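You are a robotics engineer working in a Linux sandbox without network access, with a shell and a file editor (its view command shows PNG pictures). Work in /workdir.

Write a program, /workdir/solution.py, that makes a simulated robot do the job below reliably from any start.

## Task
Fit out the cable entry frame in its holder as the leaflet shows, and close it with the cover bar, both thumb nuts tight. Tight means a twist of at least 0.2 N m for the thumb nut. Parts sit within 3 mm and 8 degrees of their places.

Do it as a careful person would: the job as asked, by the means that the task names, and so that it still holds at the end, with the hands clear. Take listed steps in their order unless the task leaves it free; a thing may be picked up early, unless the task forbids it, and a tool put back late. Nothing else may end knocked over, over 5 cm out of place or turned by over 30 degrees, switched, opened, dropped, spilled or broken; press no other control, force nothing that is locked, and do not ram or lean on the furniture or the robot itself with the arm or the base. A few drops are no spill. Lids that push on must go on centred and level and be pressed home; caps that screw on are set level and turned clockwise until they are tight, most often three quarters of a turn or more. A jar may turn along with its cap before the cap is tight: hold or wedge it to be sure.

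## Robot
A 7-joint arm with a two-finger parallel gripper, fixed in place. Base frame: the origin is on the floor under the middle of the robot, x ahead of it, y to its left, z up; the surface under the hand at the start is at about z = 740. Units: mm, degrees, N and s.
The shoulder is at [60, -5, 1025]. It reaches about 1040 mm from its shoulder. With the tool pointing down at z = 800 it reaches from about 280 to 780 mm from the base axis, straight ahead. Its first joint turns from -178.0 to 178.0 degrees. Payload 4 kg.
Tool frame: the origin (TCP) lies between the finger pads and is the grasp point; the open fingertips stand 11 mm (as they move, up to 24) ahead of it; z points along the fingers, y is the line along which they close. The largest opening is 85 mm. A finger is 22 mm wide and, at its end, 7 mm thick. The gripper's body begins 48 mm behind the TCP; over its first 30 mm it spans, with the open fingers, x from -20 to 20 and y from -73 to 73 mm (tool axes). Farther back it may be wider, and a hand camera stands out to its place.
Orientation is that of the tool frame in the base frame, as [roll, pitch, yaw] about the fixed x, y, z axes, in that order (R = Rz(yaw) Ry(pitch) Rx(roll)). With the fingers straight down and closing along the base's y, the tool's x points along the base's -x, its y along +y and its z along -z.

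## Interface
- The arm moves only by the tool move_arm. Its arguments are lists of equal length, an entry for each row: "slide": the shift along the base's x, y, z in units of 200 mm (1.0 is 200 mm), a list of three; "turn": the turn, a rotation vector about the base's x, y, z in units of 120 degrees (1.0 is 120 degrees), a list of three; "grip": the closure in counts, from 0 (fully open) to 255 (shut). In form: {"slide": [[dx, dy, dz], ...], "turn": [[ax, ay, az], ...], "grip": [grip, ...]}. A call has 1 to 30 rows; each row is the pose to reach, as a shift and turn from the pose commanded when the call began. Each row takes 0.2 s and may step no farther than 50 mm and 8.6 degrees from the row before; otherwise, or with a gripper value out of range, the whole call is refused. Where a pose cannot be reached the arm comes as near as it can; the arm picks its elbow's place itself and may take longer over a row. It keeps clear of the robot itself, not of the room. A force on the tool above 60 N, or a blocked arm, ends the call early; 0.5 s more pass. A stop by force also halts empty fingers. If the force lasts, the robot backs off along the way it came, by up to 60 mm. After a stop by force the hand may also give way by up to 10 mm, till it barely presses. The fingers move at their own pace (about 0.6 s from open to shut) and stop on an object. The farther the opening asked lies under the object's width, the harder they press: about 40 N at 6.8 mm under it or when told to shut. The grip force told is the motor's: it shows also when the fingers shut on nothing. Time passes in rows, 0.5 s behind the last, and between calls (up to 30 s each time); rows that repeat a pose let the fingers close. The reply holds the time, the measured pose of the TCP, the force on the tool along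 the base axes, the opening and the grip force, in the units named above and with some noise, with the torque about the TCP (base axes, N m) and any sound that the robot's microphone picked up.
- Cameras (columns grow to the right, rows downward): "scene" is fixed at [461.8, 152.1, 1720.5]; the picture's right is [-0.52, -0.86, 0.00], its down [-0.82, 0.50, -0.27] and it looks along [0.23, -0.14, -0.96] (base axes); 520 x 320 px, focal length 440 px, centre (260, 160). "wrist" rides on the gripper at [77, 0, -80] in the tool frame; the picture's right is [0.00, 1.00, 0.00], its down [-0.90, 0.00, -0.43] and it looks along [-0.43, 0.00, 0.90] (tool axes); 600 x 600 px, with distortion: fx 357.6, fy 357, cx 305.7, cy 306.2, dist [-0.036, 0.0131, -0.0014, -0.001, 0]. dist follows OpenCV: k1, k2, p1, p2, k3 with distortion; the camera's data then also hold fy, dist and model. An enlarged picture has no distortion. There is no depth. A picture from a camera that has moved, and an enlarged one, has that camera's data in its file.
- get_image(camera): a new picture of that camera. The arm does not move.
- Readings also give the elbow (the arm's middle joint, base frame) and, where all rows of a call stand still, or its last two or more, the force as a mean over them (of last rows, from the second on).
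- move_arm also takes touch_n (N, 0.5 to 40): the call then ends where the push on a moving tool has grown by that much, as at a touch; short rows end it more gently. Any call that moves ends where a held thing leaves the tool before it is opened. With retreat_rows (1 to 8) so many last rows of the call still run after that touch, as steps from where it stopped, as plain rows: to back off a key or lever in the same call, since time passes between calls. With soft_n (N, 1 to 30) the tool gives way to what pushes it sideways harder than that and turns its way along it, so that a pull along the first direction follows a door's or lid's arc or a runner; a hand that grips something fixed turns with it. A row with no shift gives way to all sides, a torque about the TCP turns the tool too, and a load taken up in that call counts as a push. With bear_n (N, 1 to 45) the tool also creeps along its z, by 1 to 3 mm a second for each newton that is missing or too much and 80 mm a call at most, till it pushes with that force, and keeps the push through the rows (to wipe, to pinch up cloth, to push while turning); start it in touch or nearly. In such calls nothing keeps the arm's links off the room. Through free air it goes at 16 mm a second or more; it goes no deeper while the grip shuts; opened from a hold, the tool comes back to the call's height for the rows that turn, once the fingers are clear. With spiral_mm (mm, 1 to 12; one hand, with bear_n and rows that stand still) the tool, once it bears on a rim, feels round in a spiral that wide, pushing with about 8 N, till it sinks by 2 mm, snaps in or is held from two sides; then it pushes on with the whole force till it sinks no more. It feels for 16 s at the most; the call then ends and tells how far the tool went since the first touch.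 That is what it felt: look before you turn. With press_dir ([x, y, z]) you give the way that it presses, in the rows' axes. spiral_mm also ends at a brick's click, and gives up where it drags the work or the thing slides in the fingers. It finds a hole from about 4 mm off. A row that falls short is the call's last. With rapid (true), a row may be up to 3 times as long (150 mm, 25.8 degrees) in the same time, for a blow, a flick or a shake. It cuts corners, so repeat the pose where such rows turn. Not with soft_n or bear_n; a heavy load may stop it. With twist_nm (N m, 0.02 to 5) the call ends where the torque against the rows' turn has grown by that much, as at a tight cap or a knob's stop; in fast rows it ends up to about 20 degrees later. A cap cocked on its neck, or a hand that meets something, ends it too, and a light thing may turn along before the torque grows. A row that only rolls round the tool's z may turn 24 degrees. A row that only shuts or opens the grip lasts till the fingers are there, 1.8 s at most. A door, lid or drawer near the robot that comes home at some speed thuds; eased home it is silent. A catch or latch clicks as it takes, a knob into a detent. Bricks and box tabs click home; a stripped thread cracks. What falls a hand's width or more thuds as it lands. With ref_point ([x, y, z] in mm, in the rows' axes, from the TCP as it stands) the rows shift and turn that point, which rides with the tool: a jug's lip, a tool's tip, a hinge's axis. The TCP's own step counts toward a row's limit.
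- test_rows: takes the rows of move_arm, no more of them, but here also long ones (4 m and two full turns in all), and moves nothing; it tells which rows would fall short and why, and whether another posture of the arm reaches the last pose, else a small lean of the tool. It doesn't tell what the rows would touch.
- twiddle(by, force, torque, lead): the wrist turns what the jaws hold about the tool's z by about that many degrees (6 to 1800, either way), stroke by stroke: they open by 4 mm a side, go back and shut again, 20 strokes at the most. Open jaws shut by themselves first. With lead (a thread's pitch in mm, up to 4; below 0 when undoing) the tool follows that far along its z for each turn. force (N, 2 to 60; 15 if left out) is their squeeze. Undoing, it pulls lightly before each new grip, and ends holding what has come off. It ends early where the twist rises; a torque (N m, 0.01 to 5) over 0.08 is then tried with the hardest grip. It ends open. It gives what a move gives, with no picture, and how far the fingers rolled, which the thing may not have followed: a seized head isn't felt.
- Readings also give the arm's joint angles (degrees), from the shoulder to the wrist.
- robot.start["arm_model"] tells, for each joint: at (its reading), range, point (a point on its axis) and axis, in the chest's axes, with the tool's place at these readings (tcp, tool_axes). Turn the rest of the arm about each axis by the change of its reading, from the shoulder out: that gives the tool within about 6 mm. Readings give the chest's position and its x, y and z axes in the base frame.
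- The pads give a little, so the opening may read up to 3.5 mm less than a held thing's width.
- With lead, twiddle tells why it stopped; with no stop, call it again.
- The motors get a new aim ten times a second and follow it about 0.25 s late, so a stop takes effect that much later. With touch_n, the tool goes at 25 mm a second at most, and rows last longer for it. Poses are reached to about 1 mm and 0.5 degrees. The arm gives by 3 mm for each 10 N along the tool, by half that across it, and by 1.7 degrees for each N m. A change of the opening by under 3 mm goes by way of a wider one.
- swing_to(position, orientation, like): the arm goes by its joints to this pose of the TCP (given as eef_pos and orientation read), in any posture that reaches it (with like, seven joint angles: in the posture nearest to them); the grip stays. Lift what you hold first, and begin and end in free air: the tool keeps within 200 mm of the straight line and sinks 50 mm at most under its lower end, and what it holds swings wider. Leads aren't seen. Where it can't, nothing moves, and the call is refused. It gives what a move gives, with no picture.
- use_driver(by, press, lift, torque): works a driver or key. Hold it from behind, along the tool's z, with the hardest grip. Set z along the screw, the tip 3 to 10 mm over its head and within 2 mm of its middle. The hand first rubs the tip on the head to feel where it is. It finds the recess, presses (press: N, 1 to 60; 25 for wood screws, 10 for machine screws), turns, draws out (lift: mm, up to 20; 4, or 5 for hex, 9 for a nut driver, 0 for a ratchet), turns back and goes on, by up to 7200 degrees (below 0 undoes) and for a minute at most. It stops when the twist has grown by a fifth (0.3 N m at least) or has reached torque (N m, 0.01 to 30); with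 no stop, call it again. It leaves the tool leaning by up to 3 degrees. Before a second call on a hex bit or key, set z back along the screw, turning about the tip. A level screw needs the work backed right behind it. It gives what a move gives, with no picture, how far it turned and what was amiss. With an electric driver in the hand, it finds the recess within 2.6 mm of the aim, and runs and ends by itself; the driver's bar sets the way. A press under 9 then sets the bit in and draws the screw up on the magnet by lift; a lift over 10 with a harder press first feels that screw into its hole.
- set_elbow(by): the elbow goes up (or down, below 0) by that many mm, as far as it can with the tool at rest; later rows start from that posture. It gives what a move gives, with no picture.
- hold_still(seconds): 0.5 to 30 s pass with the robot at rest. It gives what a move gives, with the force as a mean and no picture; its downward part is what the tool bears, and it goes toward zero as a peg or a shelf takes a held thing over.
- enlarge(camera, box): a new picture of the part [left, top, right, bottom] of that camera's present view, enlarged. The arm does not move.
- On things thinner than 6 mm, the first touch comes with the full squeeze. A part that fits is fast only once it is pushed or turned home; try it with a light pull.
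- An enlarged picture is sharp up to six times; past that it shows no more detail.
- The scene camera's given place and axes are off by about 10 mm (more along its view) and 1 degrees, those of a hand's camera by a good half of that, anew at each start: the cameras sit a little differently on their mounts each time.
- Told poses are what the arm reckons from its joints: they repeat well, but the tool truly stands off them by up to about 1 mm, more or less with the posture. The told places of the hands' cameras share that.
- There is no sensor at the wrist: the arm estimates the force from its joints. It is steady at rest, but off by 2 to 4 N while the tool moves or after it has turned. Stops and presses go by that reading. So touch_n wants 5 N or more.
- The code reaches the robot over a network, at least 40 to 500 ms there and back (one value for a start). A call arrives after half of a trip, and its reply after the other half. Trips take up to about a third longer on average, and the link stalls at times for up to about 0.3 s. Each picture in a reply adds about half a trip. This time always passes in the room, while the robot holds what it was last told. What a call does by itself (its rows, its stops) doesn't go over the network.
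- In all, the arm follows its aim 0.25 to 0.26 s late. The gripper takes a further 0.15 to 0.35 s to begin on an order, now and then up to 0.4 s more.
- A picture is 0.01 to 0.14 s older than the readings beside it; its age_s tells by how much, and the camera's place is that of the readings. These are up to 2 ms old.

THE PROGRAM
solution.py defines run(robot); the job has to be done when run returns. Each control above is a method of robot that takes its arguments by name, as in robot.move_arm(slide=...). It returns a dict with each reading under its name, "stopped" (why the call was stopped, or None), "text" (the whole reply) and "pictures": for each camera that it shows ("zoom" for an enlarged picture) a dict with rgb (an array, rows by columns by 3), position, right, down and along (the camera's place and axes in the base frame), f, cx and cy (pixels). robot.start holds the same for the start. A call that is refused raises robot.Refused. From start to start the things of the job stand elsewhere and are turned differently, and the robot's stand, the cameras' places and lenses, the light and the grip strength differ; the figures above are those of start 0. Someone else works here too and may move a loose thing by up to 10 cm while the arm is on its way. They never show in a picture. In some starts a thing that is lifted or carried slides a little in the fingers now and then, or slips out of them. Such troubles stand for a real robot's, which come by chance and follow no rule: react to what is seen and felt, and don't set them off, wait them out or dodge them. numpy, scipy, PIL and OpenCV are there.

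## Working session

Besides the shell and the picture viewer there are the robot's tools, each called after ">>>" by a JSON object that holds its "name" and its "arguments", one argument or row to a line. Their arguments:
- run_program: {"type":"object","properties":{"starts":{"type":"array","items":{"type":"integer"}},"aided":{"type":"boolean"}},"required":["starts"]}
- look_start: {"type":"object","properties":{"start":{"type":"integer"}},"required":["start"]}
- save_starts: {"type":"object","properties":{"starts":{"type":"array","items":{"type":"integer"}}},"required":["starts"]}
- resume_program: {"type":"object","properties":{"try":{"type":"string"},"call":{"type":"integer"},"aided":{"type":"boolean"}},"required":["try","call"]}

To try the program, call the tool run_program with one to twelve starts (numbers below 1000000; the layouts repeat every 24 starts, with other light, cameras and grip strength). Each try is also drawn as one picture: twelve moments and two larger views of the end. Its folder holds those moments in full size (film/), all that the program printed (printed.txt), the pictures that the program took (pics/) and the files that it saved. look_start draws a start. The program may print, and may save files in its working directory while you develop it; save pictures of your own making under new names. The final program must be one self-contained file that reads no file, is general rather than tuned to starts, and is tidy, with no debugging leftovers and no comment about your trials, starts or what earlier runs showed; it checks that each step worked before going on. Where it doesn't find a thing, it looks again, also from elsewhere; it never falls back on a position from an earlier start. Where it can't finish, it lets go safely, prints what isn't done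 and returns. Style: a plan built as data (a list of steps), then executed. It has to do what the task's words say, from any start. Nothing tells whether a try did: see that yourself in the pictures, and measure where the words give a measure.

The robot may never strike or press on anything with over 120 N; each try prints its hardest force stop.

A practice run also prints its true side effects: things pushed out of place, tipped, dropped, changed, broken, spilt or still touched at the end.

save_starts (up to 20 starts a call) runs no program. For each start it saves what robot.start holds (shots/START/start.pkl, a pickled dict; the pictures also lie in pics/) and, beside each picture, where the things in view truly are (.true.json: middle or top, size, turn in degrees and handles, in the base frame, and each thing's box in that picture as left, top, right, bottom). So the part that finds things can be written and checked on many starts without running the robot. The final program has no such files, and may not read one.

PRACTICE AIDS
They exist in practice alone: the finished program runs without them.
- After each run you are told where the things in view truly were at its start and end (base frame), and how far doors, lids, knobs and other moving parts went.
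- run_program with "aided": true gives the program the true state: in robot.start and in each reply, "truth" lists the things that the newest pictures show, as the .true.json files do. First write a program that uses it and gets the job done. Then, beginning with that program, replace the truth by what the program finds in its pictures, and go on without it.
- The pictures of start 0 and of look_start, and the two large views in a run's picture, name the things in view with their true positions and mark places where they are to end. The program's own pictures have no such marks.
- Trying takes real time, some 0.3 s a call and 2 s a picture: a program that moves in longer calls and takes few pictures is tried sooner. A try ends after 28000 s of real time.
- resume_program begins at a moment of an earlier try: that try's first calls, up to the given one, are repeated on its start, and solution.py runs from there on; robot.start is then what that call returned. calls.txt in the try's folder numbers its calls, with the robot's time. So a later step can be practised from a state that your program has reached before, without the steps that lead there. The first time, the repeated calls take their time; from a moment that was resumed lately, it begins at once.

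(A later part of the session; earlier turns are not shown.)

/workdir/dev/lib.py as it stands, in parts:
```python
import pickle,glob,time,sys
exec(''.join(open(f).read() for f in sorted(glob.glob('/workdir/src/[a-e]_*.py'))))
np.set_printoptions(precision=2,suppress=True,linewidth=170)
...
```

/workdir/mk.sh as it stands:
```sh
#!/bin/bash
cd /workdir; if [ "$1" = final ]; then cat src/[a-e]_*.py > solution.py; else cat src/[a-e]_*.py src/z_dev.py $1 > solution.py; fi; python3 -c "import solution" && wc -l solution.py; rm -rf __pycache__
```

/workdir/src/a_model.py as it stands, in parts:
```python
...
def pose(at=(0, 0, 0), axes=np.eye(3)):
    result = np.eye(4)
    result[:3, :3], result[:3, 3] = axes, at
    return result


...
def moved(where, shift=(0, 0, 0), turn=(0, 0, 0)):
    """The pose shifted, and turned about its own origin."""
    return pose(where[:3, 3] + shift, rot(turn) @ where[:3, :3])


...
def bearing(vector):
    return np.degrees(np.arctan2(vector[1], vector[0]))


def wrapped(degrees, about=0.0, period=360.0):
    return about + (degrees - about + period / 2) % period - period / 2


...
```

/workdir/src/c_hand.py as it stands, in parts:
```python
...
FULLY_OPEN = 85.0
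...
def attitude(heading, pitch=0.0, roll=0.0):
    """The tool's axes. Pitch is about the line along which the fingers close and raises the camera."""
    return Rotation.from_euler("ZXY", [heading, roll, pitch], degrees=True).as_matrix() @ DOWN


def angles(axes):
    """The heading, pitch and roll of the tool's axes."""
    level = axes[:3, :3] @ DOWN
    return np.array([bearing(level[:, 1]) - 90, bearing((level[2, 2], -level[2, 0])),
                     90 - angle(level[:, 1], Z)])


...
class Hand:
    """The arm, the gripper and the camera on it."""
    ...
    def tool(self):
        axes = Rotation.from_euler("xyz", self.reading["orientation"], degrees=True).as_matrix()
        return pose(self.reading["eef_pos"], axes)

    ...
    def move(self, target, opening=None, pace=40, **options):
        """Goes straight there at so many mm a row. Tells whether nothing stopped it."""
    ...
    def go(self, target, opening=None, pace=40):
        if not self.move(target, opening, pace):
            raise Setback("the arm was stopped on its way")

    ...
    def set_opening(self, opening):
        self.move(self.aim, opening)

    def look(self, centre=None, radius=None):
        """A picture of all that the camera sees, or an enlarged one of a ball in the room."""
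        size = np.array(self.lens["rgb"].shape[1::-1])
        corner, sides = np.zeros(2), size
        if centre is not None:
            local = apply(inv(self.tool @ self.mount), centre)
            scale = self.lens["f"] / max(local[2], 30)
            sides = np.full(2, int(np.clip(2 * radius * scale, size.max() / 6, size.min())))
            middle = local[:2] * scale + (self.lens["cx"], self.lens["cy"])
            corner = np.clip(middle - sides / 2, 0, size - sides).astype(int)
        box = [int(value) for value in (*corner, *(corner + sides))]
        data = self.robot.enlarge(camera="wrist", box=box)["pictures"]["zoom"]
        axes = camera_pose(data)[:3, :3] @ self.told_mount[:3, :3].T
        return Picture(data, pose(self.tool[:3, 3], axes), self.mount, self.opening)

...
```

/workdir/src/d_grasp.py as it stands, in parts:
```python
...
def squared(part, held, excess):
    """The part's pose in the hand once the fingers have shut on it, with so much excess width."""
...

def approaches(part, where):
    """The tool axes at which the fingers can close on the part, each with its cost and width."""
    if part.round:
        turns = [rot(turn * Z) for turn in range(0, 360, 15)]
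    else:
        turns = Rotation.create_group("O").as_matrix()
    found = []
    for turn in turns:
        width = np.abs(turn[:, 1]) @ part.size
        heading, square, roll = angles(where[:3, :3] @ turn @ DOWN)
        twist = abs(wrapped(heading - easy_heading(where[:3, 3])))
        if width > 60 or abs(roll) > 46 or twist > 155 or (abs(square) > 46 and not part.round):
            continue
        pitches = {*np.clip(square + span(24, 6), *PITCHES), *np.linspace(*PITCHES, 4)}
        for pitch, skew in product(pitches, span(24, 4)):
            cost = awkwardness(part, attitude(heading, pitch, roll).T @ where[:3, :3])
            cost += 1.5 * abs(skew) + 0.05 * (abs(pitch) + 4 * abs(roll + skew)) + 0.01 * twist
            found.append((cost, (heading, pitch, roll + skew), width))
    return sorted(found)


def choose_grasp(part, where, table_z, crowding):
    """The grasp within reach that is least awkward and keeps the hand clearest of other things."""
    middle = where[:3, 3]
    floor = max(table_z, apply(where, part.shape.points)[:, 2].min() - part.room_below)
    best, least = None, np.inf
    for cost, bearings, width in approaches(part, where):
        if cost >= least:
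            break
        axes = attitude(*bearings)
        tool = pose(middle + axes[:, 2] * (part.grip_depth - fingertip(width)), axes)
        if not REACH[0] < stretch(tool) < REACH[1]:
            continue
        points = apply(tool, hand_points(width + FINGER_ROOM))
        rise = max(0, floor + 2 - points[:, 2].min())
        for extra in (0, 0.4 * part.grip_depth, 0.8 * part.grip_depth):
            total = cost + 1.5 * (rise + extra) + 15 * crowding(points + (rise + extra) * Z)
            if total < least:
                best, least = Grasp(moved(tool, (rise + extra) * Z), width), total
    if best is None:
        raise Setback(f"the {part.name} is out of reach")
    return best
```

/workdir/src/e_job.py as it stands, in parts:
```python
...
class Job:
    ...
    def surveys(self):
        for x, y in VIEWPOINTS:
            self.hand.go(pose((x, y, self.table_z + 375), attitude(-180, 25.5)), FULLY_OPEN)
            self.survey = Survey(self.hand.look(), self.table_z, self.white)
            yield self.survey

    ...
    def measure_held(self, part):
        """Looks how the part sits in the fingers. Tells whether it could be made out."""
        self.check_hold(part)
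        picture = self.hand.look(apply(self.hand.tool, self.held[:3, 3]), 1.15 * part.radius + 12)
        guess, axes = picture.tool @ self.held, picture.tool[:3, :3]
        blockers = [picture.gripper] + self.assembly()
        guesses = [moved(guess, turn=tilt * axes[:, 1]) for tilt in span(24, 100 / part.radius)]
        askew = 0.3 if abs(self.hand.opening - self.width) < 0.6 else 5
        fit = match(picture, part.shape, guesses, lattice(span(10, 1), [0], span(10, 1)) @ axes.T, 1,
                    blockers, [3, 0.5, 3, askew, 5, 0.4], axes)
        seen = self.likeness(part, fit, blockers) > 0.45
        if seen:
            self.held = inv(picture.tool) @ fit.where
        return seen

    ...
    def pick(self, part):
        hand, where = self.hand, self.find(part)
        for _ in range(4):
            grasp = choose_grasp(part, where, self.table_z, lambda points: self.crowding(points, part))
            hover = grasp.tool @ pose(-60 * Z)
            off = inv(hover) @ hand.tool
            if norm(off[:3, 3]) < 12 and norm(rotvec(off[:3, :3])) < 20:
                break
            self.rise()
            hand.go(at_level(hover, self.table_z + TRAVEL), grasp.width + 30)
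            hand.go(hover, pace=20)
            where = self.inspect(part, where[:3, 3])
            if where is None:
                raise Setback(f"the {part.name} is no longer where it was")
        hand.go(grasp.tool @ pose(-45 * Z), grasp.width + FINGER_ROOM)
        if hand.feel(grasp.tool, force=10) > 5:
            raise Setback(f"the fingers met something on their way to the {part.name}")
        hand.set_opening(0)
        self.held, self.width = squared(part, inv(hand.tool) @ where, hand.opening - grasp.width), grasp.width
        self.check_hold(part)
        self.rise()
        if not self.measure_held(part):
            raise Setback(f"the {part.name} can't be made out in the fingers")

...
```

```bash
cd /workdir; grep -v '^  #' runs/011_start0/log.txt | cut -c1-190
```

```text
STEP find the frame cpu 0
FIT f001 pads sup 1.00 [ 521.2   46.8 1118.6] 0.8
FIT f002 frame sup 0.21 [754.3 242.9 736.9] 124.8
FIT f003 frame sup 0.94 [691.6  51.1 739.9] -89.7
FIT f004 frame sup 0.89 [690.4  51.5 739.9] -89.8
FIT f005 frame sup 0.83 [690.2  51.6 739.7] -89.9
FIT f006 frame sup 0.89 [689.8  51.9 740.1] -89.9
FIT f007 frame sup 0.85 [689.3  51.6 739.9] -89.7
MEASURE_FRAME [689.9  51.1 739.8] -89.78 mount [ 78.9  -2.5 -75.9] white [220.6 217.9 214.7]
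STEP fit the grey grommet cpu 5
FIT f008 p9 inspect grey sup 0.90 lik 0.90 [525.5 192.  760.7] yaw -127.6 tilt 0.6  [([526.0, 192.0, 761.0], -128.0, 0)]
FIT f009 p10 inspect grey sup 0.95 lik 0.95 [525.8 192.8 761. ] yaw -127.7 tilt 0.1  [([526.0, 192.0, 761.0], -128.0, 0)]
FIT f010 p11 measure_held grey sup 0.94 lik 0.94 [526.  193.1 876.6] yaw -127.7 tilt 0.9 held [ 0.1  0.  13.3] [0.1 0.7 0.1] [([526.0, 192.0, 876.0], -128.0, 0)]
FIT f011 p12 measure_held grey sup 0.94 lik 0.94 [690.   89.9 876.1] yaw -89.7 tilt 1.2 held [ 0.2  0.1 13.4] [ 0.1 -0.3  0. ] [([690.0, 89.0, 876.0], -90.0, 1)]
FIT f012 p13 measure_held grey sup 0.94 lik 0.94 [689.8  90.8 831.1] yaw -89.7 tilt 0.1 held [ 0.1  0.  13.4] [ 0.1 -0.3  0.1] [([690.0, 89.0, 831.0], -90.0, 0)]
FRAME_FROM_HERE [-0.11, 0.02, -0.03] -0.01
LINE_UP grey (0, 0)
FIT f013 p15 measure_held grey sup 0.69 lik 0.69 [690.2  89.  789.4] yaw -89.7 tilt 8.2 held [-0.8  0.1  9.4] [-0.  -8.4  0.1] [([690.0, 89.0, 785.0], -90.0, 0)]
FIT f014 p16 height_over grey sup 0.95 lik 0.95 [689.3  90.8 785.8] yaw -89.4 tilt 0.2  [([690.0, 89.0, 785.0], -90.0, 0)]
HEIGHT_OVER grey 1.1
STEP fit the green grommet cpu 10
FIT f015 p18 inspect green sup 0.94 lik 0.94 [670.4 231.8 750.4] yaw -65.0 tilt 0.2  [([671.0, 231.0, 750.0], -65.0, 0)]
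FIT f016 p19 inspect green sup 0.91 lik 0.91 [670.6 231.5 750.8] yaw -65.2 tilt 0.2  [([671.0, 231.0, 750.0], -65.0, 0)]
SETBACK the small green grommet is not in the fingers
FIT f017 p21 inspect green sup 0.92 lik 0.92 [626.4 304.2 748.7] yaw -45.9 tilt 0.2  [([627.0, 303.0, 750.0], -46.0, 0)]
FIT f018 p22 inspect green sup 0.92 lik 0.92 [626.8 303.3 750.7] yaw -45.9 tilt 0.1  [([627.0, 303.0, 750.0], -46.0, 0)]
FIT f019 p23 measure_held green sup 0.98 lik 0.98 [626.1 303.7 871.4] yaw -46.2 tilt 0.5 held [-1.   0.  18.3] [-0.   0.1  0. ] [([627.0, 302.0, 872.0], -46.0, 0)]
SETBACK the small green grommet is not in the fingers
FIT f020 p24 height_over green sup 0.34 lik 0.00 [688.5  54.6 792.9] yaw -91.6 tilt 2.0  [([659.0, 178.0, 750.0], 21.0, 0)]
HEIGHT_OVER green None
FIT f021 p26 inspect green sup 0.92 lik 0.92 [658.7 178.8 751. ] yaw -158.4 tilt 0.2  [([659.0, 178.0, 750.0], 21.0, 0)]
FIT f022 p27 inspect green sup 0.94 lik 0.94 [659.3 179.4 751. ] yaw -159.4 tilt 0.9  [([659.0, 178.0, 750.0], 21.0, 0)]
FIT f023 p28 measure_held green sup 0.92 lik 0.92 [658.8 179.1 871.5] yaw -159.1 tilt 2.6 held [-0.9  0.  18.3] [ 0.3 -0.5 -0.1] [([660.0, 178.0, 872.0], 21.0, 2)]
FIT f024 p29 measure_held green sup 0.96 lik 0.96 [689.4  55.6 871.5] yaw -90.3 tilt 0.1 held [-0.9  0.1 18.3] [ 0.5 -0.4  0. ] [([690.0, 55.0, 871.0], 90.0, 0)]
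FIT f025 p30 measure_held green sup 0.97 lik 0.97 [690.2  55.1 821.1] yaw -89.9 tilt 0.2 held [-0.9  0.1 18.3] [ 0.6 -0.4  0.1] [([690.0, 55.0, 821.0], 90.0, 0)]
FRAME_FROM_HERE [0.29, 0.11, 0.08] -0.09
LINE_UP green (0, 0)
FIT f026 p32 measure_held green sup 0.61 lik 0.00 [690.1  49.4 777.5] yaw -89.8 tilt 11.0 held [-6.8 -0.  14.9] [  0.5 -11.3  -0.1] [([690.0, 55.0, 774.0], 90.0, 0)]
FIT f027 p33 height_over green sup 0.99 lik 0.99 [690.   56.1 774.5] yaw -89.5 tilt 0.1  [([690.0, 55.0, 774.0], 90.0, 0)]
HEIGHT_OVER green 0.3
STEP fit the red grommet cpu 18
FIT f028 p35 inspect red sup 0.92 lik 0.92 [ 591.  -186.2  751.3] yaw -71.5 tilt 0.5  [([590.0, -186.0, 750.0], -72.0, 0)]
FIT f029 p36 inspect red sup 0.89 lik 0.89 [ 589.7 -185.6  749.9] yaw -71.5 tilt 0.1  [([590.0, -186.0, 750.0], -72.0, 0)]
FIT f030 p37 measure_held red sup 0.95 lik 0.95 [ 589.5 -184.7  873.2] yaw -71.6 tilt 2.1 held [-1.2  0.1 17.4] [-0.1  2.2  0.1] [([590.0, -186.0, 873.0], -72.0, 0)]
SETBACK the small red grommet is not in the fingers
FIT f031 p38 height_over red sup 0.40 lik 0.00 [686.9  55.8 801.7] yaw -89.9 tilt 2.8  [([620.0, -112.0, 750.0], -20.0, 0)]
HEIGHT_OVER red None
FIT f032 p40 inspect red sup 0.94 lik 0.94 [ 621.1 -112.1  750.6] yaw -20.2 tilt 0.3  [([620.0, -112.0, 750.0], -20.0, 0)]
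FIT f033 p41 inspect red sup 0.89 lik 0.89 [ 620.6 -111.3  750.6] yaw -20.2 tilt 0.1  [([620.0, -112.0, 750.0], -20.0, 0)]
FIT f034 p42 measure_held red sup 0.98 lik 0.98 [ 620.1 -110.7  872.2] yaw -20.3 tilt 0.7 held [-0.9  0.  17.6] [0.  0.8 0.1] [([620.0, -112.0, 872.0], -20.0, 0)]
FIT f035 p43 measure_held red sup 0.98 lik 0.98 [689.5  55.2 872.4] yaw -90.0 tilt 0.8 held [-0.8  0.1 17.5] [ 0.1 -0.1  0.2] [([690.0, 55.0, 873.0], 90.0, 1)]
FIT f036 p44 measure_held red sup 0.98 lik 0.98 [690.2  55.  821.1] yaw -90.0 tilt 0.0 held [-0.8  0.1 17.5] [ 0.1 -0.1  0.3] [([690.0, 55.0, 821.0], 90.0, 0)]
FRAME_FROM_HERE [-0.08, -0.04, 0.04] -0.07
LINE_UP red (0, 0)
FIT f037 p46 measure_held red sup 0.70 lik 0.70 [689.7  49.  797.6] yaw -89.7 tilt 18.0 held [-6.9 -0.  14.6] [  0.2 -18.   -0. ] [([690.0, 55.0, 795.0], 90.0, 0)]
FIT f038 p47 height_over red sup 0.95 lik 0.95 [689.8  56.2 795.5] yaw -89.7 tilt 0.1  [([690.0, 55.0, 795.0], 90.0, 0)]
HEIGHT_OVER red 0.3
STEP fit the blue grommet cpu 25
FIT f039 p49 inspect blue sup 0.92 lik 0.92 [507.  -55.4 760.2] yaw -55.8 tilt 0.2  [([507.0, -55.0, 761.0], -56.0, 0)]
FIT f040 p50 inspect blue sup 0.94 lik 0.94 [506.6 -54.2 761.1] yaw -55.5 tilt 0.2  [([507.0, -55.0, 761.0], -56.0, 0)]
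FIT f041 p51 measure_held blue sup 0.93 lik 0.93 [506.  -54.3 873. ] yaw -55.2 tilt 0.9 held [-0.1  0.  17. ] [-0.6 -1.  -0.1] [([506.0, -55.0, 873.0], -55.0, 1)]
FIT f042 p52 measure_held blue sup 0.96 lik 0.96 [690.1  19.9 873. ] yaw -89.5 tilt 0.5 held [ 0.   0.1 16.9] [-0.6 -1.4 -0.3] [([690.0, 19.0, 872.0], 90.0, 1)]
FIT f043 p53 measure_held blue sup 0.96 lik 0.96 [690.1  19.6 831.1] yaw -90.0 tilt 0.0 held [-0.   0.2 17. ] [-0.5 -1.4 -0.4] [([690.0, 19.0, 831.0], 90.0, 0)]
FRAME_FROM_HERE [0.09, -0.1, 0.07] -0.12
LINE_UP blue (0, 0)
FIT f044 p55 measure_held blue sup 0.94 lik 0.94 [690.5  20.4 785.5] yaw -90.1 tilt 0.2 held [-0.1  0.2 17. ] [-0.6 -1.3 -0.2] [([690.0, 19.0, 785.0], 90.0, 0)]
FIT f045 p56 height_over blue sup 0.94 lik 0.94 [689.9  21.2 785.5] yaw -90.0 tilt 0.2  [([690.0, 19.0, 785.0], 90.0, 0)]
HEIGHT_OVER blue 0.8
STEP fit the cover bar cpu 30
FIT f046 p58 inspect black sup 1.00 lik 1.00 [760.8 260.2 760.2] yaw -60.5 tilt 0.7  [([761.0, 258.0, 761.0], -61.0, 0)]
FIT f047 p59 inspect black sup 0.95 lik 0.95 [760.1 258.8 763.7] yaw -61.0 tilt 2.9  [([761.0, 258.0, 761.0], -61.0, 0)]
FIT f048 p60 measure_held black sup 0.90 lik 0.90 [749.6 254.8 871.7] yaw -61.0 tilt 0.6 held [-0.3  0.  18.3] [-7.3 -1.1 -0.3] [([750.0, 254.0, 871.0], -61.0, 0)]
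FIT f049 p61 measure_held black sup 0.92 lik 0.92 [690.5  51.6 871.5] yaw -89.9 tilt 0.4 held [-0.1  0.3 18.3] [-7.4 -0.5 -0.1] [([690.0, 50.0, 870.0], 90.0, 4)]
FIT f050 p62 measure_held black sup 0.85 lik 0.85 [689.8  51.3 841.4] yaw -89.8 tilt 0.2 held [-0.3  0.4 18.9] [-7.4 -1.  -0.2] [([689.0, 50.0, 841.0], 90.0, 4)]
FRAME_FROM_HERE [-0.17, 0.05, 0.0] 0.02
LINE_UP black (0, 0)
FIT f051 p64 measure_held black sup 0.84 lik 0.84 [691.2  51.7 815.3] yaw -89.9 tilt 2.6 held [-0.4  0.2 16.8] [-7.5  1.1 -0.2] [([691.0, 51.0, 812.0], 90.0, 4)]
FIT f052 p65 height_over black sup 0.95 lik 0.95 [690.6  52.  811.1] yaw -90.2 tilt 1.0  [([690.0, 50.0, 811.0], 90.0, 0)]
HEIGHT_OVER black 0.1
STEP put on the first thumb nut cpu 37
FIT f053 p67 inspect brass sup 0.97 lik 0.97 [ 739.6 -154.   756.9] yaw -0.0 tilt 0.2  [([754.0, -101.0, 755.0], -106.0, 0), ([739.0, -155.0, 755.0], -106.0, 0)]
FIT f054 p68 inspect brass sup 0.99 lik 0.99 [ 739.  -154.4  756.3] yaw -0.1 tilt 0.4  [([754.0, -101.0, 755.0], -106.0, 0), ([739.0, -155.0, 755.0], -106.0, 0)]
SETBACK the thumb nut is not in the fingers
FIT f055 p70 inspect brass sup 0.97 lik 0.97 [ 739.2 -153.7  756.8] yaw -0.1 tilt 0.3  [([754.0, -101.0, 755.0], -106.0, 0), ([739.0, -155.0, 755.0], -106.0, 0)]
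FIT f056 p71 inspect brass sup 0.99 lik 0.99 [ 739.3 -154.2  756.4] yaw -0.2 tilt 0.4  [([754.0, -101.0, 755.0], -106.0, 0), ([739.0, -155.0, 755.0], -106.0, 0)]
SETBACK the thumb nut is not in the fingers
FIT f057 p73 inspect brass sup 0.98 lik 0.98 [ 754.4 -100.2  756.4] yaw -0.0 tilt 0.2  [([754.0, -101.0, 755.0], -106.0, 0), ([739.0, -155.0, 755.0], -106.0, 0)]
FIT f058 p74 inspect brass sup 1.00 lik 1.00 [ 754.3 -100.4  756.3] yaw -0.1 tilt 0.4  [([754.0, -101.0, 755.0], -106.0, 0), ([739.0, -155.0, 755.0], -106.0, 0)]
FIT f059 p75 measure_held brass sup 0.92 lik 0.92 [ 753.4 -100.3  870.2] yaw -0.1 tilt 0.7 held [-0.8  0.1 19.3] [-0.3 -1.1  0. ] [([754.0, -101.0, 870.0], -106.0, 0), ([739.0, -155.0, 755.0
FIT f060 p76 measure_held brass sup 0.97 lik 0.97 [689.8 119.4 872.2] yaw -89.6 tilt 0.6 held [ 1.4  0.1 17.2] [-0.4 -0.6  0. ] [([690.0, 118.0, 872.0], -15.0, 1), ([739.0, -155.0, 755.0], -
FIT f061 p77 measure_held brass sup 0.97 lik 0.97 [689.5 117.4 844.6] yaw -89.6 tilt 0.2 held [ 1.3  0.1 17.3] [-0.3 -0.7  0. ] [([690.0, 116.0, 844.0], -15.0, 1), ([739.0, -155.0, 755.0], -
FRAME_FROM_HERE [-0.11, 0.16, 0.05] -0.14
LINE_UP brass (0, 0)
FIT f062 p79 measure_held brass sup 0.97 lik 0.97 [690.  117.2 831.2] yaw -89.9 tilt 0.1 held [ 1.4  0.1 17.1] [-0.3 -0.7  0. ] [([690.0, 116.0, 830.0], -15.0, 0), ([739.0, -155.0, 755.0], -
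FIT f063 p80 height_over brass sup 1.00 lik 1.00 [688.8 118.  831.2] yaw -89.8 tilt 0.3  [([690.0, 116.0, 830.0], -15.0, 0), ([739.0, -155.0, 755.0], -106.0, 0)]
HEIGHT_OVER brass 7.2
STEP tighten the first thumb nut cpu 46
FIT f064 p81 height_over brass sup 1.00 lik 1.00 [688.9 118.  831.4] yaw -89.8 tilt 0.4  [([690.0, 116.0, 830.0], -15.0, 0), ([739.0, -155.0, 755.0], -106.0, 0)]
HEIGHT_OVER brass 7.4
FIT f065 p82 height_over brass sup 1.00 lik 1.00 [688.7 117.  825.2] yaw -89.8 tilt 0.4  [([690.0, 116.0, 824.0], -50.0, 0), ([739.0, -155.0, 755.0], -106.0, 0)]
HEIGHT_OVER brass 1.2
STEP put on the second thumb nut cpu 46
FIT f066 p84 inspect brass sup 0.97 lik 0.97 [ 739.7 -154.2  756.8] yaw -0.1 tilt 0.2  [([690.0, 116.0, 824.0], -50.0, 0), ([739.0, -155.0, 755.0], -106.0, 0)]
FIT f067 p85 inspect brass sup 0.99 lik 0.99 [ 739.  -154.1  756. ] yaw -0.1 tilt 0.3  [([690.0, 116.0, 824.0], -50.0, 0), ([739.0, -155.0, 755.0], -106.0, 0)]
SETBACK the thumb nut is not in the fingers
FIT f068 p87 inspect brass sup 0.98 lik 0.98 [ 739.4 -153.5  757.2] yaw -0.1 tilt 0.4  [([690.0, 116.0, 824.0], -50.0, 0), ([739.0, -155.0, 755.0], -106.0, 0)]
FIT f069 p88 inspect brass sup 0.99 lik 0.99 [ 739.3 -153.5  755.9] yaw -0.3 tilt 0.3  [([690.0, 116.0, 824.0], -50.0, 0), ([739.0, -155.0, 755.0], -106.0, 0)]
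SETBACK the thumb nut is not in the fingers
FIT f070 p90 inspect brass sup 0.97 lik 0.97 [ 739.2 -153.6  757.4] yaw -0.1 tilt 0.3  [([690.0, 116.0, 824.0], -50.0, 0), ([739.0, -155.0, 755.0], -105.0, 0)]
FIT f071 p91 inspect brass sup 0.99 lik 0.99 [ 739.1 -153.6  756.2] yaw -0.1 tilt 0.3  [([690.0, 116.0, 824.0], -50.0, 0), ([739.0, -155.0, 755.0], -105.0, 0)]
SETBACK the thumb nut is not in the fingers
FIT f072 p93 inspect brass sup 0.97 lik 0.97 [ 739.1 -153.7  756.5] yaw -0.1 tilt 0.2  [([690.0, 116.0, 824.0], -50.0, 0), ([739.0, -155.0, 755.0], -105.0, 0)]
FIT f073 p94 inspect brass sup 0.99 lik 0.99 [ 739.2 -153.9  755.9] yaw -0.2 tilt 0.3  [([690.0, 116.0, 824.0], -50.0, 0), ([739.0, -155.0, 755.0], -105.0, 0)]
SETBACK the thumb nut is not in the fingers
FIT f074 p96 inspect brass sup 0.98 lik 0.98 [ 736.4 -150.2  764.3] yaw -4.2 tilt 0.1  [([690.0, 116.0, 824.0], -50.0, 0), ([739.0, -155.0, 755.0], -105.0, 0)]
FIT f075 p97 inspect brass sup 1.00 lik 1.00 [ 738.9 -153.9  755.8] yaw -0.2 tilt 0.3  [([690.0, 116.0, 824.0], -50.0, 0), ([739.0, -155.0, 755.0], -105.0, 0)]
SETBACK the thumb nut is not in the fingers
FIT f076 p99 inspect brass sup 0.98 lik 0.98 [ 739.1 -153.6  757. ] yaw -0.1 tilt 0.3  [([690.0, 116.0, 824.0], -50.0, 0), ([739.0, -155.0, 755.0], -106.0, 0)]
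FIT f077 p100 inspect brass sup 0.99 lik 0.99 [ 739. -154.  756.] yaw -0.1 tilt 0.4  [([690.0, 116.0, 824.0], -50.0, 0), ([739.0, -155.0, 755.0], -106.0, 0)]
SETBACK the thumb nut is not in the fingers
FIT f078 p102 inspect brass sup 0.98 lik 0.98 [ 739.2 -153.7  756.6] yaw -0.1 tilt 0.2  [([690.0, 116.0, 824.0], -50.0, 0), ([739.0, -155.0, 755.0], -105.0, 0)]
FIT f079 p103 inspect brass sup 0.99 lik 0.99 [ 739.1 -154.1  755.8] yaw -0.1 tilt 0.3  [([690.0, 116.0, 824.0], -50.0, 0), ([739.0, -155.0, 755.0], -105.0, 0)]
SETBACK the thumb nut is not in the fingers
FIT f080 p105 inspect brass sup 0.98 lik 0.98 [ 739.7 -153.7  756.9] yaw -0.1 tilt 0.2  [([690.0, 116.0, 824.0], -50.0, 0), ([739.0, -155.0, 755.0], -105.0, 0)]
FIT f081 p106 inspect brass sup 0.99 lik 0.99 [ 739.1 -153.9  756.1] yaw -0.1 tilt 0.4  [([690.0, 116.0, 824.0], -50.0, 0), ([739.0, -155.0, 755.0], -105.0, 0)]
SETBACK the thumb nut is not in the fingers
```

```bash
cd /workdir && L=runs/011_start0/log.txt; grep -B4 -A2 SETBACK $L | grep -v ^FIT | head -44 | cut -c1-230; grep -n twid $L | cut -c1-250
```

```text
  #45 move  t 85.8 [670.3, 231.8, 813.3] [-245.4    0.1   -0.1] F [-0.3 -1.3  1. ] Tz -0.06 w 30.0 j3/7 -3 -87
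  #46 move 10 t 90.0 [670.3, 231.2, 767.9] [-245.4    0.1   -0.2] F [-0.5  1.1  0.1] Tz 0.0 w 30.0 j3/7 -4 -88
  #47 move  t 91.7 [670.4, 231.2, 768.1] [-245.4    0.1   -0.2] F [-0.3  1.3 -0.2] Tz -0.04 w 0.0 j3/7 -4 -88
SETBACK the small green grommet is not in the fingers
  #48 move  t 93.3 [670.4, 231.2, 768.1] [-245.4    0.1   -0.2] F [-0.3  1.4  0.2] Tz -0.05 w 30.0 j3/7 -4 -88
  #49 move  t 94.9 [670.8, 231.2, 798.2] [-245.4    0.1   -0.2] F [-0.1  1.9 -1.7] Tz -0.11 w 30.0 j3/7 -4 -88
--
  #61 move  t 118.0 [626.5, 303.1, 793.1] [-226.2    0.2   -0.1] F [-1.1  0.  -1.3] Tz 0.06 w 20.0 j3/7 -1 -75
  #62 move  t 119.8 [626.7, 303.1, 889.7] [-226.2    0.2   -0.1] F [-0.1 -1.  -0.2] Tz 0.09 w 20.0 j3/7 -3 -75
  #64 move  t 123.9 [671.7, 123.8, 890.0] [-126.9   -0.    -0. ] F [ 0.8 -0.8 -0.1] Tz 0.02 w 0.0 j3/7 -23 31 heard: thud stopped in row 15: the held thing left the tool; the commanded pose is now 
SETBACK the small green grommet is not in the fingers
  #65 move  t 125.7 [672.3, 124.0, 890.0] [-127.     0.1   -0.1] F [-0.6 -1.3 -1.2] Tz -0.01 w 30.0 j3/7 -23 31
  #66 move  t 127.5 [672.1, 124.1, 920.0] [-127.     0.1   -0. ] F [ 0.7 -0.1 -2. ] Tz -0.03 w 30.0 j3/7 -24 31
--
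  #104 move  t 202.6 [590.0, -185.2, 792.2] [-251.6   -0.2   -0.3] F [-0.2  1.3 -2.7] Tz -0.17 w 20.0 j3/7 -8 -57
  #105 move  t 204.4 [589.8, -185.9, 890.6] [-251.6   -0.2   -0.3] F [ 0.6 -0.1 -0.2] Tz -0.05 w 20.0 j3/7 -9 -57
  #107 move  t 207.8 [640.1, -62.2, 890.1] [-170.    -0.8   -0.1] F [-0.4  0.2 -0.9] Tz -0.12 w 0.0 j3/7 -28 1 heard: thud stopped in row 12: the held thing left the tool; the commanded pose is now 
SETBACK the small red grommet is not in the fingers
  #108 move  t 209.4 [639.7, -63.1, 890.0] [-170.1   -0.8   -0. ] F [-1.   1.1 -0.8] Tz -0.05 w 30.0 j3/7 -28 1
  #109 move  t 211.0 [640.0, -63.6, 920.2] [-170.1   -0.8   -0. ] F [-0.8  0.  -0.7] Tz -0.1 w 30.0 j3/7 -28 2
--
  #195 move  t 380.3 [738.7, -154.4, 818.9] [-195.3    0.1   -0. ] F [ 0.7 -1.2 -0.1] Tz -0.12 w 42.4 j3/7 -23 -9
  #196 move 10 t 384.4 [739.0, -154.4, 774.2] [-195.3    0.4   -0.5] F [-1.1 -0.7  3.3] Tz 0.22 w 42.4 j3/7 -25 -10
  #197 move  t 386.0 [739.1, -154.3, 774.4] [-194.9    0.4   -0.5] F [-1.2 -0.7  2.5] Tz 0.12 w 26.0 j3/7 -25 -10
SETBACK the thumb nut is not in the fingers
  #198 move  t 387.6 [739.1, -154.4, 774.4] [-194.9    0.4   -0.5] F [-1.4 -0.8  2.6] Tz 0.12 w 42.4 j3/7 -25 -10
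  #199 move  t 389.2 [738.8, -154.5, 804.4] [-194.9    0.4   -0.5] F [-2.8  1.3  1.4] Tz 0.12 w 42.4 j3/7 -25 -9
--
  #208 move  t 404.4 [738.7, -154.1, 819.7] [-195.3    0.3    0.1] F [-0.8  0.1  1.3] Tz 0.09 w 42.0 j3/7 -23 -10
  #209 move 10 t 408.6 [739.2, -154.0, 774.5] [-195.3    0.3    0.1] F [ 0.4 -0.6  0.1] Tz 0.1 w 42.0 j3/7 -25 -11
  #210 move  t 410.2 [739.3, -154.1, 774.8] [-195.3    0.3    0.1] F [ 0.1 -0.6  0.2] Tz 0.06 w 26.0 j3/7 -25 -11
SETBACK the thumb nut is not in the fingers
  #211 move  t 411.8 [739.3, -154.1, 774.8] [-195.3    0.3    0.1] F [-0.1 -1.  -0.3] Tz -0.01 w 42.4 j3/7 -25 -11
  #212 move  t 413.6 [739.0, -154.3, 804.5] [-195.3    0.4    0.1] F [-1.1 -1.9 -2.4] Tz -0.23 w 42.4 j3/7 -25 -10
--
  #258 move  t 668.4 [738.9, -154.2, 819.2] [-195.3    0.5   -0.3] F [ 1.1 -1.5  1.3] Tz 0.11 w 42.0 j3/7 2 -1
  #259 move 10 t 672.6 [738.9, -154.1, 774.1] [-195.3    0.5   -0.3] F [ 0.8 -1.2 -0.3] Tz -0.05 w 42.0 j3/7 2 -1
  #260 move  t 674.2 [739.4, -154.0, 774.4] [-195.2    0.1    0.1] F [-0.5 -0.4 -0.2] Tz 0.03 w 26.0 j3/7 3 -1
SETBACK the thumb nut is not in the fingers
  #261 move  t 675.8 [739.4, -154.0, 774.4] [-195.2    0.1    0.1] F [-0.6 -0.1 -0.8] Tz 0.0 w 42.4 j3/7 3 -1
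  #262 move  t 677.4 [739.3, -153.7, 804.7] [-195.2    0.1    0.1] F [ 0.  -2.4 -1.8] Tz -0.11 w 42.4 j3/7 3 -1
--
  #271 move  t 692.6 [738.6, -153.1, 818.6] [-195.     0.2    0.2] F [-0.4 -1.3 -0.2] Tz -0.14 w 42.4 j3/7 3 -1
  #272 move 10 t 696.6 [739.3, -153.6, 774.0] [-195.     0.2    0.2] F [0.2 0.8 2. ] Tz 0.14 w 42.4 j3/7 3 0
262:  #244 twid  t 530.0 [690.1, 116.4, 850.0] [-269.8   -0.4    0.7] F [ 0.9 -1.   1. ] Tz -0.19 w 38.4 j3/7 15 -92 fingers rolled: 900.0 strokes: 6
263:  #245 twid  t 589.8 [689.8, 115.7, 848.3] [20.6  0.4 -0.3] F [ 0.8 -0.2 -0.4] Tz -0.06 w 38.4 j3/7 32 -155 fingers rolled: 790.0 strokes: 5
264:  #246 twid  t 642.5 [689.8, 116.9, 846.7] [-247.2   -0.2    0.9] F [ 0.7 -1.8  0.3] Tz -0.01 w 38.4 j3/7 13 -71 fingers rolled: 486.0 strokes: 5 stopped: the twist at the wrist rose to the torque asked for
```

```bash
cd /workdir && L=runs/011_start25/log.txt; sed -n '/STEP fit the cover/,/STEP put on the first/p' $L | cut -c1-200
```

```text
STEP fit the cover bar cpu 32
  #155 move  t 303.6 [525.3, 50.1, 1114.4] [-180.    25.5   -0.2] F [-2.7  0.2 -1.3] Tz -0.05 w 85.2 j3/7 -54 -18
FIT f044 p56 inspect black sup 0.99 lik 0.99 [835.7 281.3 759.1] yaw -59.3 tilt 1.0  [([835.0, 280.0, 761.0], -60.0, 0)]
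  #158 move  t 309.8 [813.2, 266.7, 889.8] [-239.5   -1.   -20.3] F [ 0.3 -1.9 -0.4] Tz -0.07 w 50.4 j3/7 -29 -83
  #159 move  t 311.4 [813.3, 266.8, 833.7] [-239.4   -1.   -20.3] F [-0.2 -0.9 -2.2] Tz -0.19 w 50.4 j3/7 -28 -84
FIT f045 p57 inspect black sup 0.97 lik 0.97 [835.1 279.8 761.8] yaw -60.1 tilt 1.0  [([835.0, 280.0, 761.0], -60.0, 0)]
  #161 move  t 315.2 [814.5, 275.6, 823.4] [-240.     5.9  -18.9] F [-1.3 -1.8 -1.6] Tz -0.08 w 30.4 j3/7 -22 -91
  #162 move 10 t 319.4 [829.8, 278.6, 780.4] [-240.     5.9  -18.9] F [-0.8  1.7 -1.2] Tz -0.04 w 30.4 j3/7 -21 -89
  #163 move  t 321.2 [829.9, 278.8, 781.7] [-240.1    5.9  -19. ] F [-1.6  2.1 -0.1] Tz -0.15 w 22.4 j3/7 -21 -89
  #164 move  t 322.8 [829.8, 278.9, 805.9] [-240.     5.9  -18.9] F [-1.4  0.9  0.3] Tz -0.21 w 22.4 j3/7 -21 -88
  #165 move  t 324.6 [816.5, 273.9, 889.3] [-240.     5.9  -18.9] F [ 0.3  2.4 -0.8] Tz -0.16 w 22.4 j3/7 -24 -88
FIT f046 p58 measure_held black sup 0.72 lik 0.72 [822.8 275.3 872. ] yaw -59.9 tilt 3.8 held [ 0.1 -0.2 18.4] [-19.7  -9.5  -0.5] [([823.0, 276.0, 869.0], -61.0, 0)]
SETBACK the cover bar needs another grasp
  #167 move  t 329.9 [505.0, 85.1, 889.7] [-108.3    9.8  -19.8] F [ 0.3 -0.7 -0.3] Tz -0.07 w 22.0 j3/7 -70 33
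  #168 move  t 331.9 [504.4, 84.3, 792.1] [-107.8   10.   -19.7] F [0.2 0.3 0.5] Tz 0.06 w 22.0 j3/7 -65 33
  #169 move 8 t 334.6 [504.7, 85.2, 769.4] [-107.8    9.6  -19.7] F [-0.2  2.2  0.6] Tz -0.01 w 22.0 j3/7 -64 32 stopped in row 11: the force on the tool changed by as much as was asked; t
  #170 move  t 336.2 [504.5, 85.2, 769.7] [-107.7    9.9  -20.1] F [-1.4  3.   1.7] Tz -0.06 w 32.0 j3/7 -64 33
  #171 move  t 337.8 [513.3, 76.9, 797.3] [-107.8    9.9  -19.8] F [ 1.4  1.2 -2.4] Tz 0.03 w 32.0 j3/7 -65 34
  #172 move  t 339.4 [512.9, 77.2, 821.9] [-107.8    9.9  -19.8] F [ 0.4  1.1 -1.9] Tz -0.07 w 32.0 j3/7 -66 34
  #173 move  t 341.0 [513.4, 76.9, 889.3] [-107.8    9.9  -19.8] F [-0.9 -0.8 -2.3] Tz -0.16 w 32.0 j3/7 -70 34
  #174 move  t 344.8 [525.3, 50.3, 1114.6] [-179.9   25.5    0. ] F [-0.9  0.8 -0.8] Tz 0.06 w 85.2 j3/7 -70 -24
FIT f047 p60 inspect black sup 1.00 lik 1.00 [498.3  90.3 745.5] yaw -109.5 tilt 2.0  [([499.0, 91.0, 745.0], 70.0, 0)]
  #177 move  t 350.7 [495.9, 91.6, 889.2] [-109.4   -0.1    2.1] F [-0.5  3.  -1. ] Tz 0.11 w 50.0 j3/7 -65 15
  #178 move  t 352.7 [495.8, 91.4, 825.9] [-109.4   -0.1    2.1] F [-0.5 -0.5  0.2] Tz 0.08 w 50.0 j3/7 -60 10
FIT f048 p61 inspect black sup 1.00 lik 1.00 [498.6  91.  747.6] yaw -109.4 tilt 1.5  [([499.0, 91.0, 745.0], 70.0, 0)]
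  #180 move  t 356.8 [497.6, 89.6, 811.0] [-109.5    1.3    0.4] F [0.7 1.7 0.8] Tz 0.12 w 30.0 j3/7 -59 12
  #181 move 10 t 361.0 [498.5, 90.2, 765.6] [-109.4    1.3    0.4] F [-0.2  1.2  0. ] Tz -0.03 w 30.0 j3/7 -55 8
  #182 move  t 362.6 [498.6, 90.2, 765.6] [-109.5    1.3    0.4] F [-0.1  1.4 -0.1] Tz -0.02 w 20.0 j3/7 -55 8
  #183 move  t 364.2 [498.4, 90.8, 790.2] [-109.5    1.3    0.5] F [ 1.8 -1.6 -2.1] Tz -0.18 w 20.0 j3/7 -57 10
  #184 move  t 366.0 [498.1, 90.6, 889.9] [-109.4    1.3    0.4] F [ 0.3 -1.1 -2. ] Tz -0.05 w 20.0 j3/7 -66 18
FIT f049 p62 measure_held black sup 0.89 lik 0.89 [498.4  91.1 870.6] yaw -109.5 tilt 0.7 held [ 0.1 -0.  19.3] [ 0.  -0.7  0.1] [([499.0, 91.0, 870.0], 70.0, 0)]
  #186 move  t 368.7 [689.6, 49.5, 889.5] [-89.8   0.9  -0.2] F [-1.1 -1.  -0.8] Tz -0.08 w 20.0 j3/7 -62 61
FIT f050 p63 measure_held black sup 0.92 lik 0.92 [689.5  50.  870.3] yaw -89.9 tilt 0.3 held [ 0.2 -0.  19.2] [ 0.  -0.7  0.1] [([689.0, 50.0, 869.0], 90.0, 1)]
  #188 move 10 t 372.4 [689.8, 49.1, 861.4] [-89.9   0.9  -0.2] F [ 2.2  1.  -0.3] Tz 0.02 w 20.0 j3/7 -63 59
FIT f051 p64 measure_held black sup 0.91 lik 0.91 [689.7  49.6 842.2] yaw -89.8 tilt 0.3 held [ 0.2 -0.  19.2] [ 0.  -0.7  0. ] [([690.0, 49.0, 841.0], 90.0, 1)]
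FRAME_FROM_HERE [-0.3, -0.31, 0.02] -0.03
  #191 move 10 t 374.4 [689.9, 50.1, 861.5] [-89.9   0.9  -0.2] F [-0.4 -0.2 -0.4] Tz 0.02 w 20.0 j3/7 -62 59
LINE_UP black (0, 0)
  #192 move 8 t 377.6 [690.3, 49.7, 831.7] [-89.8   1.2   0.2] F [-0.9 -3.4  2.8] Tz -0.08 w 20.0 j3/7 -61 58
FIT f052 p66 measure_held black sup 0.91 lik 0.91 [690.3  50.4 812.5] yaw -89.7 tilt 0.5 held [ 0.3 -0.  19.2] [ 0.  -0.6 -0. ] [([690.0, 50.0, 811.0], 90.0, 0)]
  #194 move  t 380.2 [690.2, 49.7, 831.7] [-89.8   1.2   0.2] F [-0.1 -3.  -2.2] Tz -0.16 w 30.0 j3/7 -61 58
  #195 move  t 381.8 [689.3, 49.2, 859.1] [-89.8   0.7   0.3] F [-0.4 -1.7 -0.8] Tz -0.14 w 30.0 j3/7 -61 59
  #196 move  t 383.2 [689.6, 49.3, 888.8] [-89.8   0.7   0.3] F [-2.1 -0.5 -1.2] Tz -0.13 w 30.0 j3/7 -62 60
  #197 move  t 386.2 [652.9, 74.8, 932.3] [-35.1 -20.    0.1] F [-1.  -1.6 -0.3] Tz 0.04 w 85.2 j3/7 -67 89
FIT f053 p67 height_over black sup 0.94 lik 0.94 [690.5  50.3 810.9] yaw -90.1 tilt 1.0  [([690.0, 50.0, 811.0], 90.0, 0)]
HEIGHT_OVER black -0.1
STEP put on the first thumb nut cpu 44
```

```bash
cd /workdir && python3 - <<'E'
import re
def sub(f,a,b):
    s=open(f).read(); assert a in s,(f,a); open(f,'w').write(s.replace(a,b))
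g='src/d_grasp.py'
sub(g,"""        width = np.abs(turn[:, 1]) @ part.size
""","""        width = part.size[1] if part.round else np.abs(turn[:, 1]) @ part.size
""")
sub(g,"def approaches(part, where):","def approaches(part, where, final_heading):")
sub(g," + 0.01 * twist\n","\n            cost += 0.03 * abs(wrapped(heading - final_heading))\n")
sub(g,"def choose_grasp(part, where, table_z, crowding):","def choose_grasp(part, where, frame, crowding):")
sub(g,"max(table_z, apply","max(frame[2, 3], apply")
sub(g,"in approaches(part, where):","in approaches(part, where, bearing(frame[:3, 0])):")
j='src/e_job.py'
sub(j,"choose_grasp(part, where, self.table_z,","choose_grasp(part, where, self.frame,")
sub(j,"""attitude(-180, 25.5)), FULLY_OPEN)
""","""attitude(-180, 25.5)), FULLY_OPEN)
            self.hand.raise_elbow()
""")
sub(j,"""        guess, axes = picture.tool @ self.held, picture.tool[:3, :3]
""","""        excess = self.hand.opening - self.width
        guess, axes = picture.tool @ squared(part, self.held, excess), picture.tool[:3, :3]
""")
sub(j,"askew = 0.3 if abs(self.hand.opening - self.width) < 0.6 else 5","askew = 0.3 if excess < 0.6 else 5")
sub('src/c_hand.py',"""    def look(self""","""    def raise_elbow(self):
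        \"\"\"Undoes the sideways drift of the elbow that comes with turning the hand.\"\"\"
        if abs(self.reading["joint angles"][2]) > 12:
            self.reading = self.robot.set_elbow(by=100)

    def look(self""")
E
cat > sub.py <<'E'
def sub(f,a,b,n=1):
    f={'a':'a_model','b':'b_vision','c':'c_hand','d':'d_grasp','e':'e_job','z':'z_dev'}[f]; f='/workdir/src/'+f+'.py'
    s=open(f).read(); assert s.count(a)>=1 and (n==0 or s.count(a)==n),(f,s.count(a),a); open(f,'w').write(s.replace(a,b))
E
cat > dev/x1.py <<'E'

def run(robot):
    h=Hand(robot); h.grip=140
    def yaw():
        r=robot.enlarge(camera='wrist',box=[200,280,400,480]); return [(t['yaw'],t['centre']) for t in r['truth'] if t['name']=='thumb nut' and t['centre'][2]>800]
    def tz():
        return round(np.mean([robot.hold_still(seconds=0.5)['torque'][2] for _ in range(3)]),3)
    print('open',tz(),yaw())
    h.set_opening(0); print('shut',tz(),yaw(),h.reading['gripper_force'])
    for i in range(14):
        h.move(moved(h.aim,turn=-(1.0 if i<8 else 4)*Z)); print(i,round(angles(h.tool)[0],1),h.reading.get('heard'),tz(),yaw())
    h.set_opening(38); print('open',tz(),yaw())
    h.set_opening(0); print('shut',tz(),yaw())
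    for i in range(8):
        h.move(moved(h.aim,turn=(1.0 if i<4 else 4)*Z)); print(i,round(angles(h.tool)[0],1),h.reading.get('heard'),tz(),yaw())
    h.set_opening(38); print('open',tz(),yaw())
    h.move(moved(h.aim,60*Z))
    h.go(pose((525,50,1115),attitude(-180,25.5)),85); print(h.reading['joint angles'],h.reading['elbow'])
    for i in range(2): print(robot.set_elbow(by=100)['text'])
E
./mk.sh dev/x1.py
```

```text
1268 solution.py
```

>>> {"name": "resume_program", "arguments": {
  "try": "011_start0",
  "call": 246,
  "aided": true
}}

```text
start 0: the program crashed; ended at 643 s after 0 calls; force stops 0; side effects: none; picture: runs/012_start0/film.png
truly, at the start (base frame, mm): large grey grommet middle [526.0, 192.0, 761.0], turned -128.0 degrees; large blue grommet middle [507.0, -55.0, 761.0], turned -56.0 degrees; small green grommet middle [671.0, 231.0, 750.0], turned -65.0 degrees; small red grommet middle [590.0, -186.0, 750.0], turned -72.0 degrees; cover bar middle [761.0, 258.0, 761.0], turned -61.0 degrees; thumb nut middle [754.0, -101.0, 755.0], turned -106.0 degrees; thumb nut middle [739.0, -155.0, 755.0], turned -106.0 degrees; entry frame middle [690.0, 50.0, 790.0], turned -90.0 degrees
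truly, at the end (base frame, mm): large grey grommet middle [690.0, 88.0, 785.0], turned -89.0 degrees; large blue grommet middle [691.0, 19.0, 785.0], turned 90.0 degrees; small green grommet middle [690.0, 54.0, 774.0], turned 90.0 degrees; small red grommet middle [690.0, 54.0, 795.0], turned 90.0 degrees; cover bar middle [689.0, 49.0, 811.0], turned 90.0 degrees; thumb nut middle [690.0, 116.0, 824.0], turned -50.0 degrees; thumb nut middle [739.0, -155.0, 755.0], turned -106.0 degrees; entry frame middle [690.0, 50.0, 790.0], turned -90.0 degrees; bar rest middle [761.0, 258.0, 748.0], turned -61.0 degrees; leaflet middle [965.0, 149.0, 873.0], turned -79.0 degrees; nut board middle [746.0, -128.0, 748.0], turned -106.0 degrees
Traceback (most recent call last):
  File "solution.py", line 1252, in run
    h=Hand(robot); h.grip=140
  File "solution.py", line 624, in __init__
    self.lens = robot.start["pictures"]["wrist"]
                ~~~~~~~~~~~~~~~~~~~~~~~^^^^^^^^^
KeyError: 'wrist'
```

```bash
cd /workdir && python3 - <<'E'
from sub import sub
sub('z',"s.Refused = r.Refused\n","s.Refused = r.Refused; s.start = r.start if 'wrist' in r.start['pictures'] else dict(r.hold_still(seconds=.5), pictures=r.get_image(camera='wrist')['pictures'])\n")
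E
sed -i 's/h=Hand(robot); h.grip=140/h=Hand(_Robot(robot)); h.grip=140/' dev/x1.py; ./mk.sh dev/x1.py
```

```text
1268 solution.py
```

>>> {"name": "resume_program", "arguments": {
  "try": "011_start0",
  "call": 246,
  "aided": true
}}

```text
start 0: the program ran to its end; ended at 780 s after 140 calls; force stops 0; side effects: none; picture: runs/013_start0/film.png
truly, at the start (base frame, mm): large grey grommet middle [526.0, 192.0, 761.0], turned -128.0 degrees; large blue grommet middle [507.0, -55.0, 761.0], turned -56.0 degrees; small green grommet middle [671.0, 231.0, 750.0], turned -65.0 degrees; small red grommet middle [590.0, -186.0, 750.0], turned -72.0 degrees; cover bar middle [761.0, 258.0, 761.0], turned -61.0 degrees; thumb nut middle [754.0, -101.0, 755.0], turned -106.0 degrees; thumb nut middle [739.0, -155.0, 755.0], turned -106.0 degrees; entry frame middle [690.0, 50.0, 790.0], turned -90.0 degrees
truly, at the end (base frame, mm): large grey grommet middle [690.0, 88.0, 785.0], turned -89.0 degrees; large blue grommet middle [691.0, 19.0, 785.0], turned 90.0 degrees; small green grommet middle [690.0, 54.0, 774.0], turned 90.0 degrees; small red grommet middle [690.0, 54.0, 795.0], turned 90.0 degrees; cover bar middle [689.0, 49.0, 811.0], turned 90.0 degrees; thumb nut middle [690.0, 116.0, 824.0], turned -38.0 degrees; thumb nut middle [739.0, -155.0, 755.0], turned -106.0 degrees; entry frame middle [690.0, 50.0, 790.0], turned -90.0 degrees
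open -0.03 [(-50.0, [690.0, 116.0, 824.0])]
shut -0.057 [(-50.0, [690.0, 116.0, 824.0])] 38.9
0 -247.9 None 0.08 [(-51.0, [690.0, 116.0, 824.0])]
1 -248.6 None 0.097 [(-51.0, [690.0, 116.0, 824.0])]
2 -249.9 None 0.117 [(-52.0, [690.0, 116.0, 824.0])]
3 -250.7 None 0.163 [(-53.0, [690.0, 116.0, 824.0])]
4 -251.5 None 0.277 [(-53.0, [690.0, 116.0, 824.0])]
5 -252.9 None 0.167 [(-54.0, [690.0, 116.0, 824.0])]
6 -253.6 None 0.177 [(-55.0, [690.0, 116.0, 824.0])]
7 -254.5 None 0.053 [(-56.0, [691.0, 116.0, 824.0])]
8 -258.7 None 0.18 [(-56.0, [690.0, 116.0, 824.0])]
9 -262.7 None 0.01 [(-57.0, [690.0, 115.0, 824.0])]
10 -267.1 None 0.05 [(-57.0, [690.0, 116.0, 824.0])]
11 89.1 None 0.09 [(-57.0, [690.0, 115.0, 824.0])]
12 84.9 None 0.01 [(-57.0, [690.0, 116.0, 824.0])]
13 80.8 None 0.123 [(-57.0, [690.0, 116.0, 824.0])]
open -0.04 [(-57.0, [690.0, 116.0, 824.0])]
shut -0.07 [(-57.0, [690.0, 116.0, 824.0])]
0 81.3 None -0.157 [(-56.0, [690.0, 116.0, 824.0])]
1 81.9 None -0.153 [(-55.0, [690.0, 116.0, 824.0])]
2 82.9 None -0.18 [(-54.0, [690.0, 116.0, 824.0])]
3 83.8 None -0.187 [(-54.0, [690.0, 116.0, 824.0])]
4 87.9 None -0.193 [(-50.0, [690.0, 116.0, 824.0])]
5 -268.1 None -0.173 [(-46.0, [690.0, 116.0, 824.0])]
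6 -263.9 None -0.11 [(-42.0, [690.0, 116.0, 824.0])]
7 -259.8 None -0.133 [(-38.0, [690.0, 116.0, 824.0])]
open 0.043 [(-38.0, [690.0, 116.0, 824.0])]
[15.4, 3.3, 7.4, 96.0, 3.8, 55.5, -9.3] [86.0, 0.9, 1445.0]
time: 778.6
eef_pos: [525.0, 50.2, 1114.9]
orientation: [179.7, -25.5, 0.3]
ft_force: [0.9, -0.9, 1.9]
torque: [-0.05, 0.24, -0.06]
grip_width: 85.2
gripper_force: 0.1
joint angles: [15.4, 3.3, 7.4, 96.0, 3.8, 55.6, -9.3]
elbow: [86.0, 0.9, 1445.0]
out of reach, approached as far as the arm can: row 1
chest position: [0.0, -0.0, 1024.7]
chest axes: [[1.0, 0.0, 0.0], [0.0, 1.0, 0.0], [0.0, 0.0, 1.0]]
time: 779.5
eef_pos: [524.9, 50.2, 1115.0]
orientation: [179.7, -25.5, 0.3]
ft_force: [0.6, -1.0, 1.3]
torque: [-0.01, 0.19, -0.08]
grip_width: 85.2
gripper_force: 0.0
joint angles: [15.4, 3.3, 7.4, 96.0, 3.8, 55.6, -9.3]
elbow: [86.0, 0.9, 1445.0]
out of reach, approached as far as the arm can: row 1
chest position: [0.0, -0.0, 1024.7]
chest axes: [[1.0, 0.0, 0.0], [0.0, 1.0, 0.0], [0.0, 0.0, 1.0]]
```

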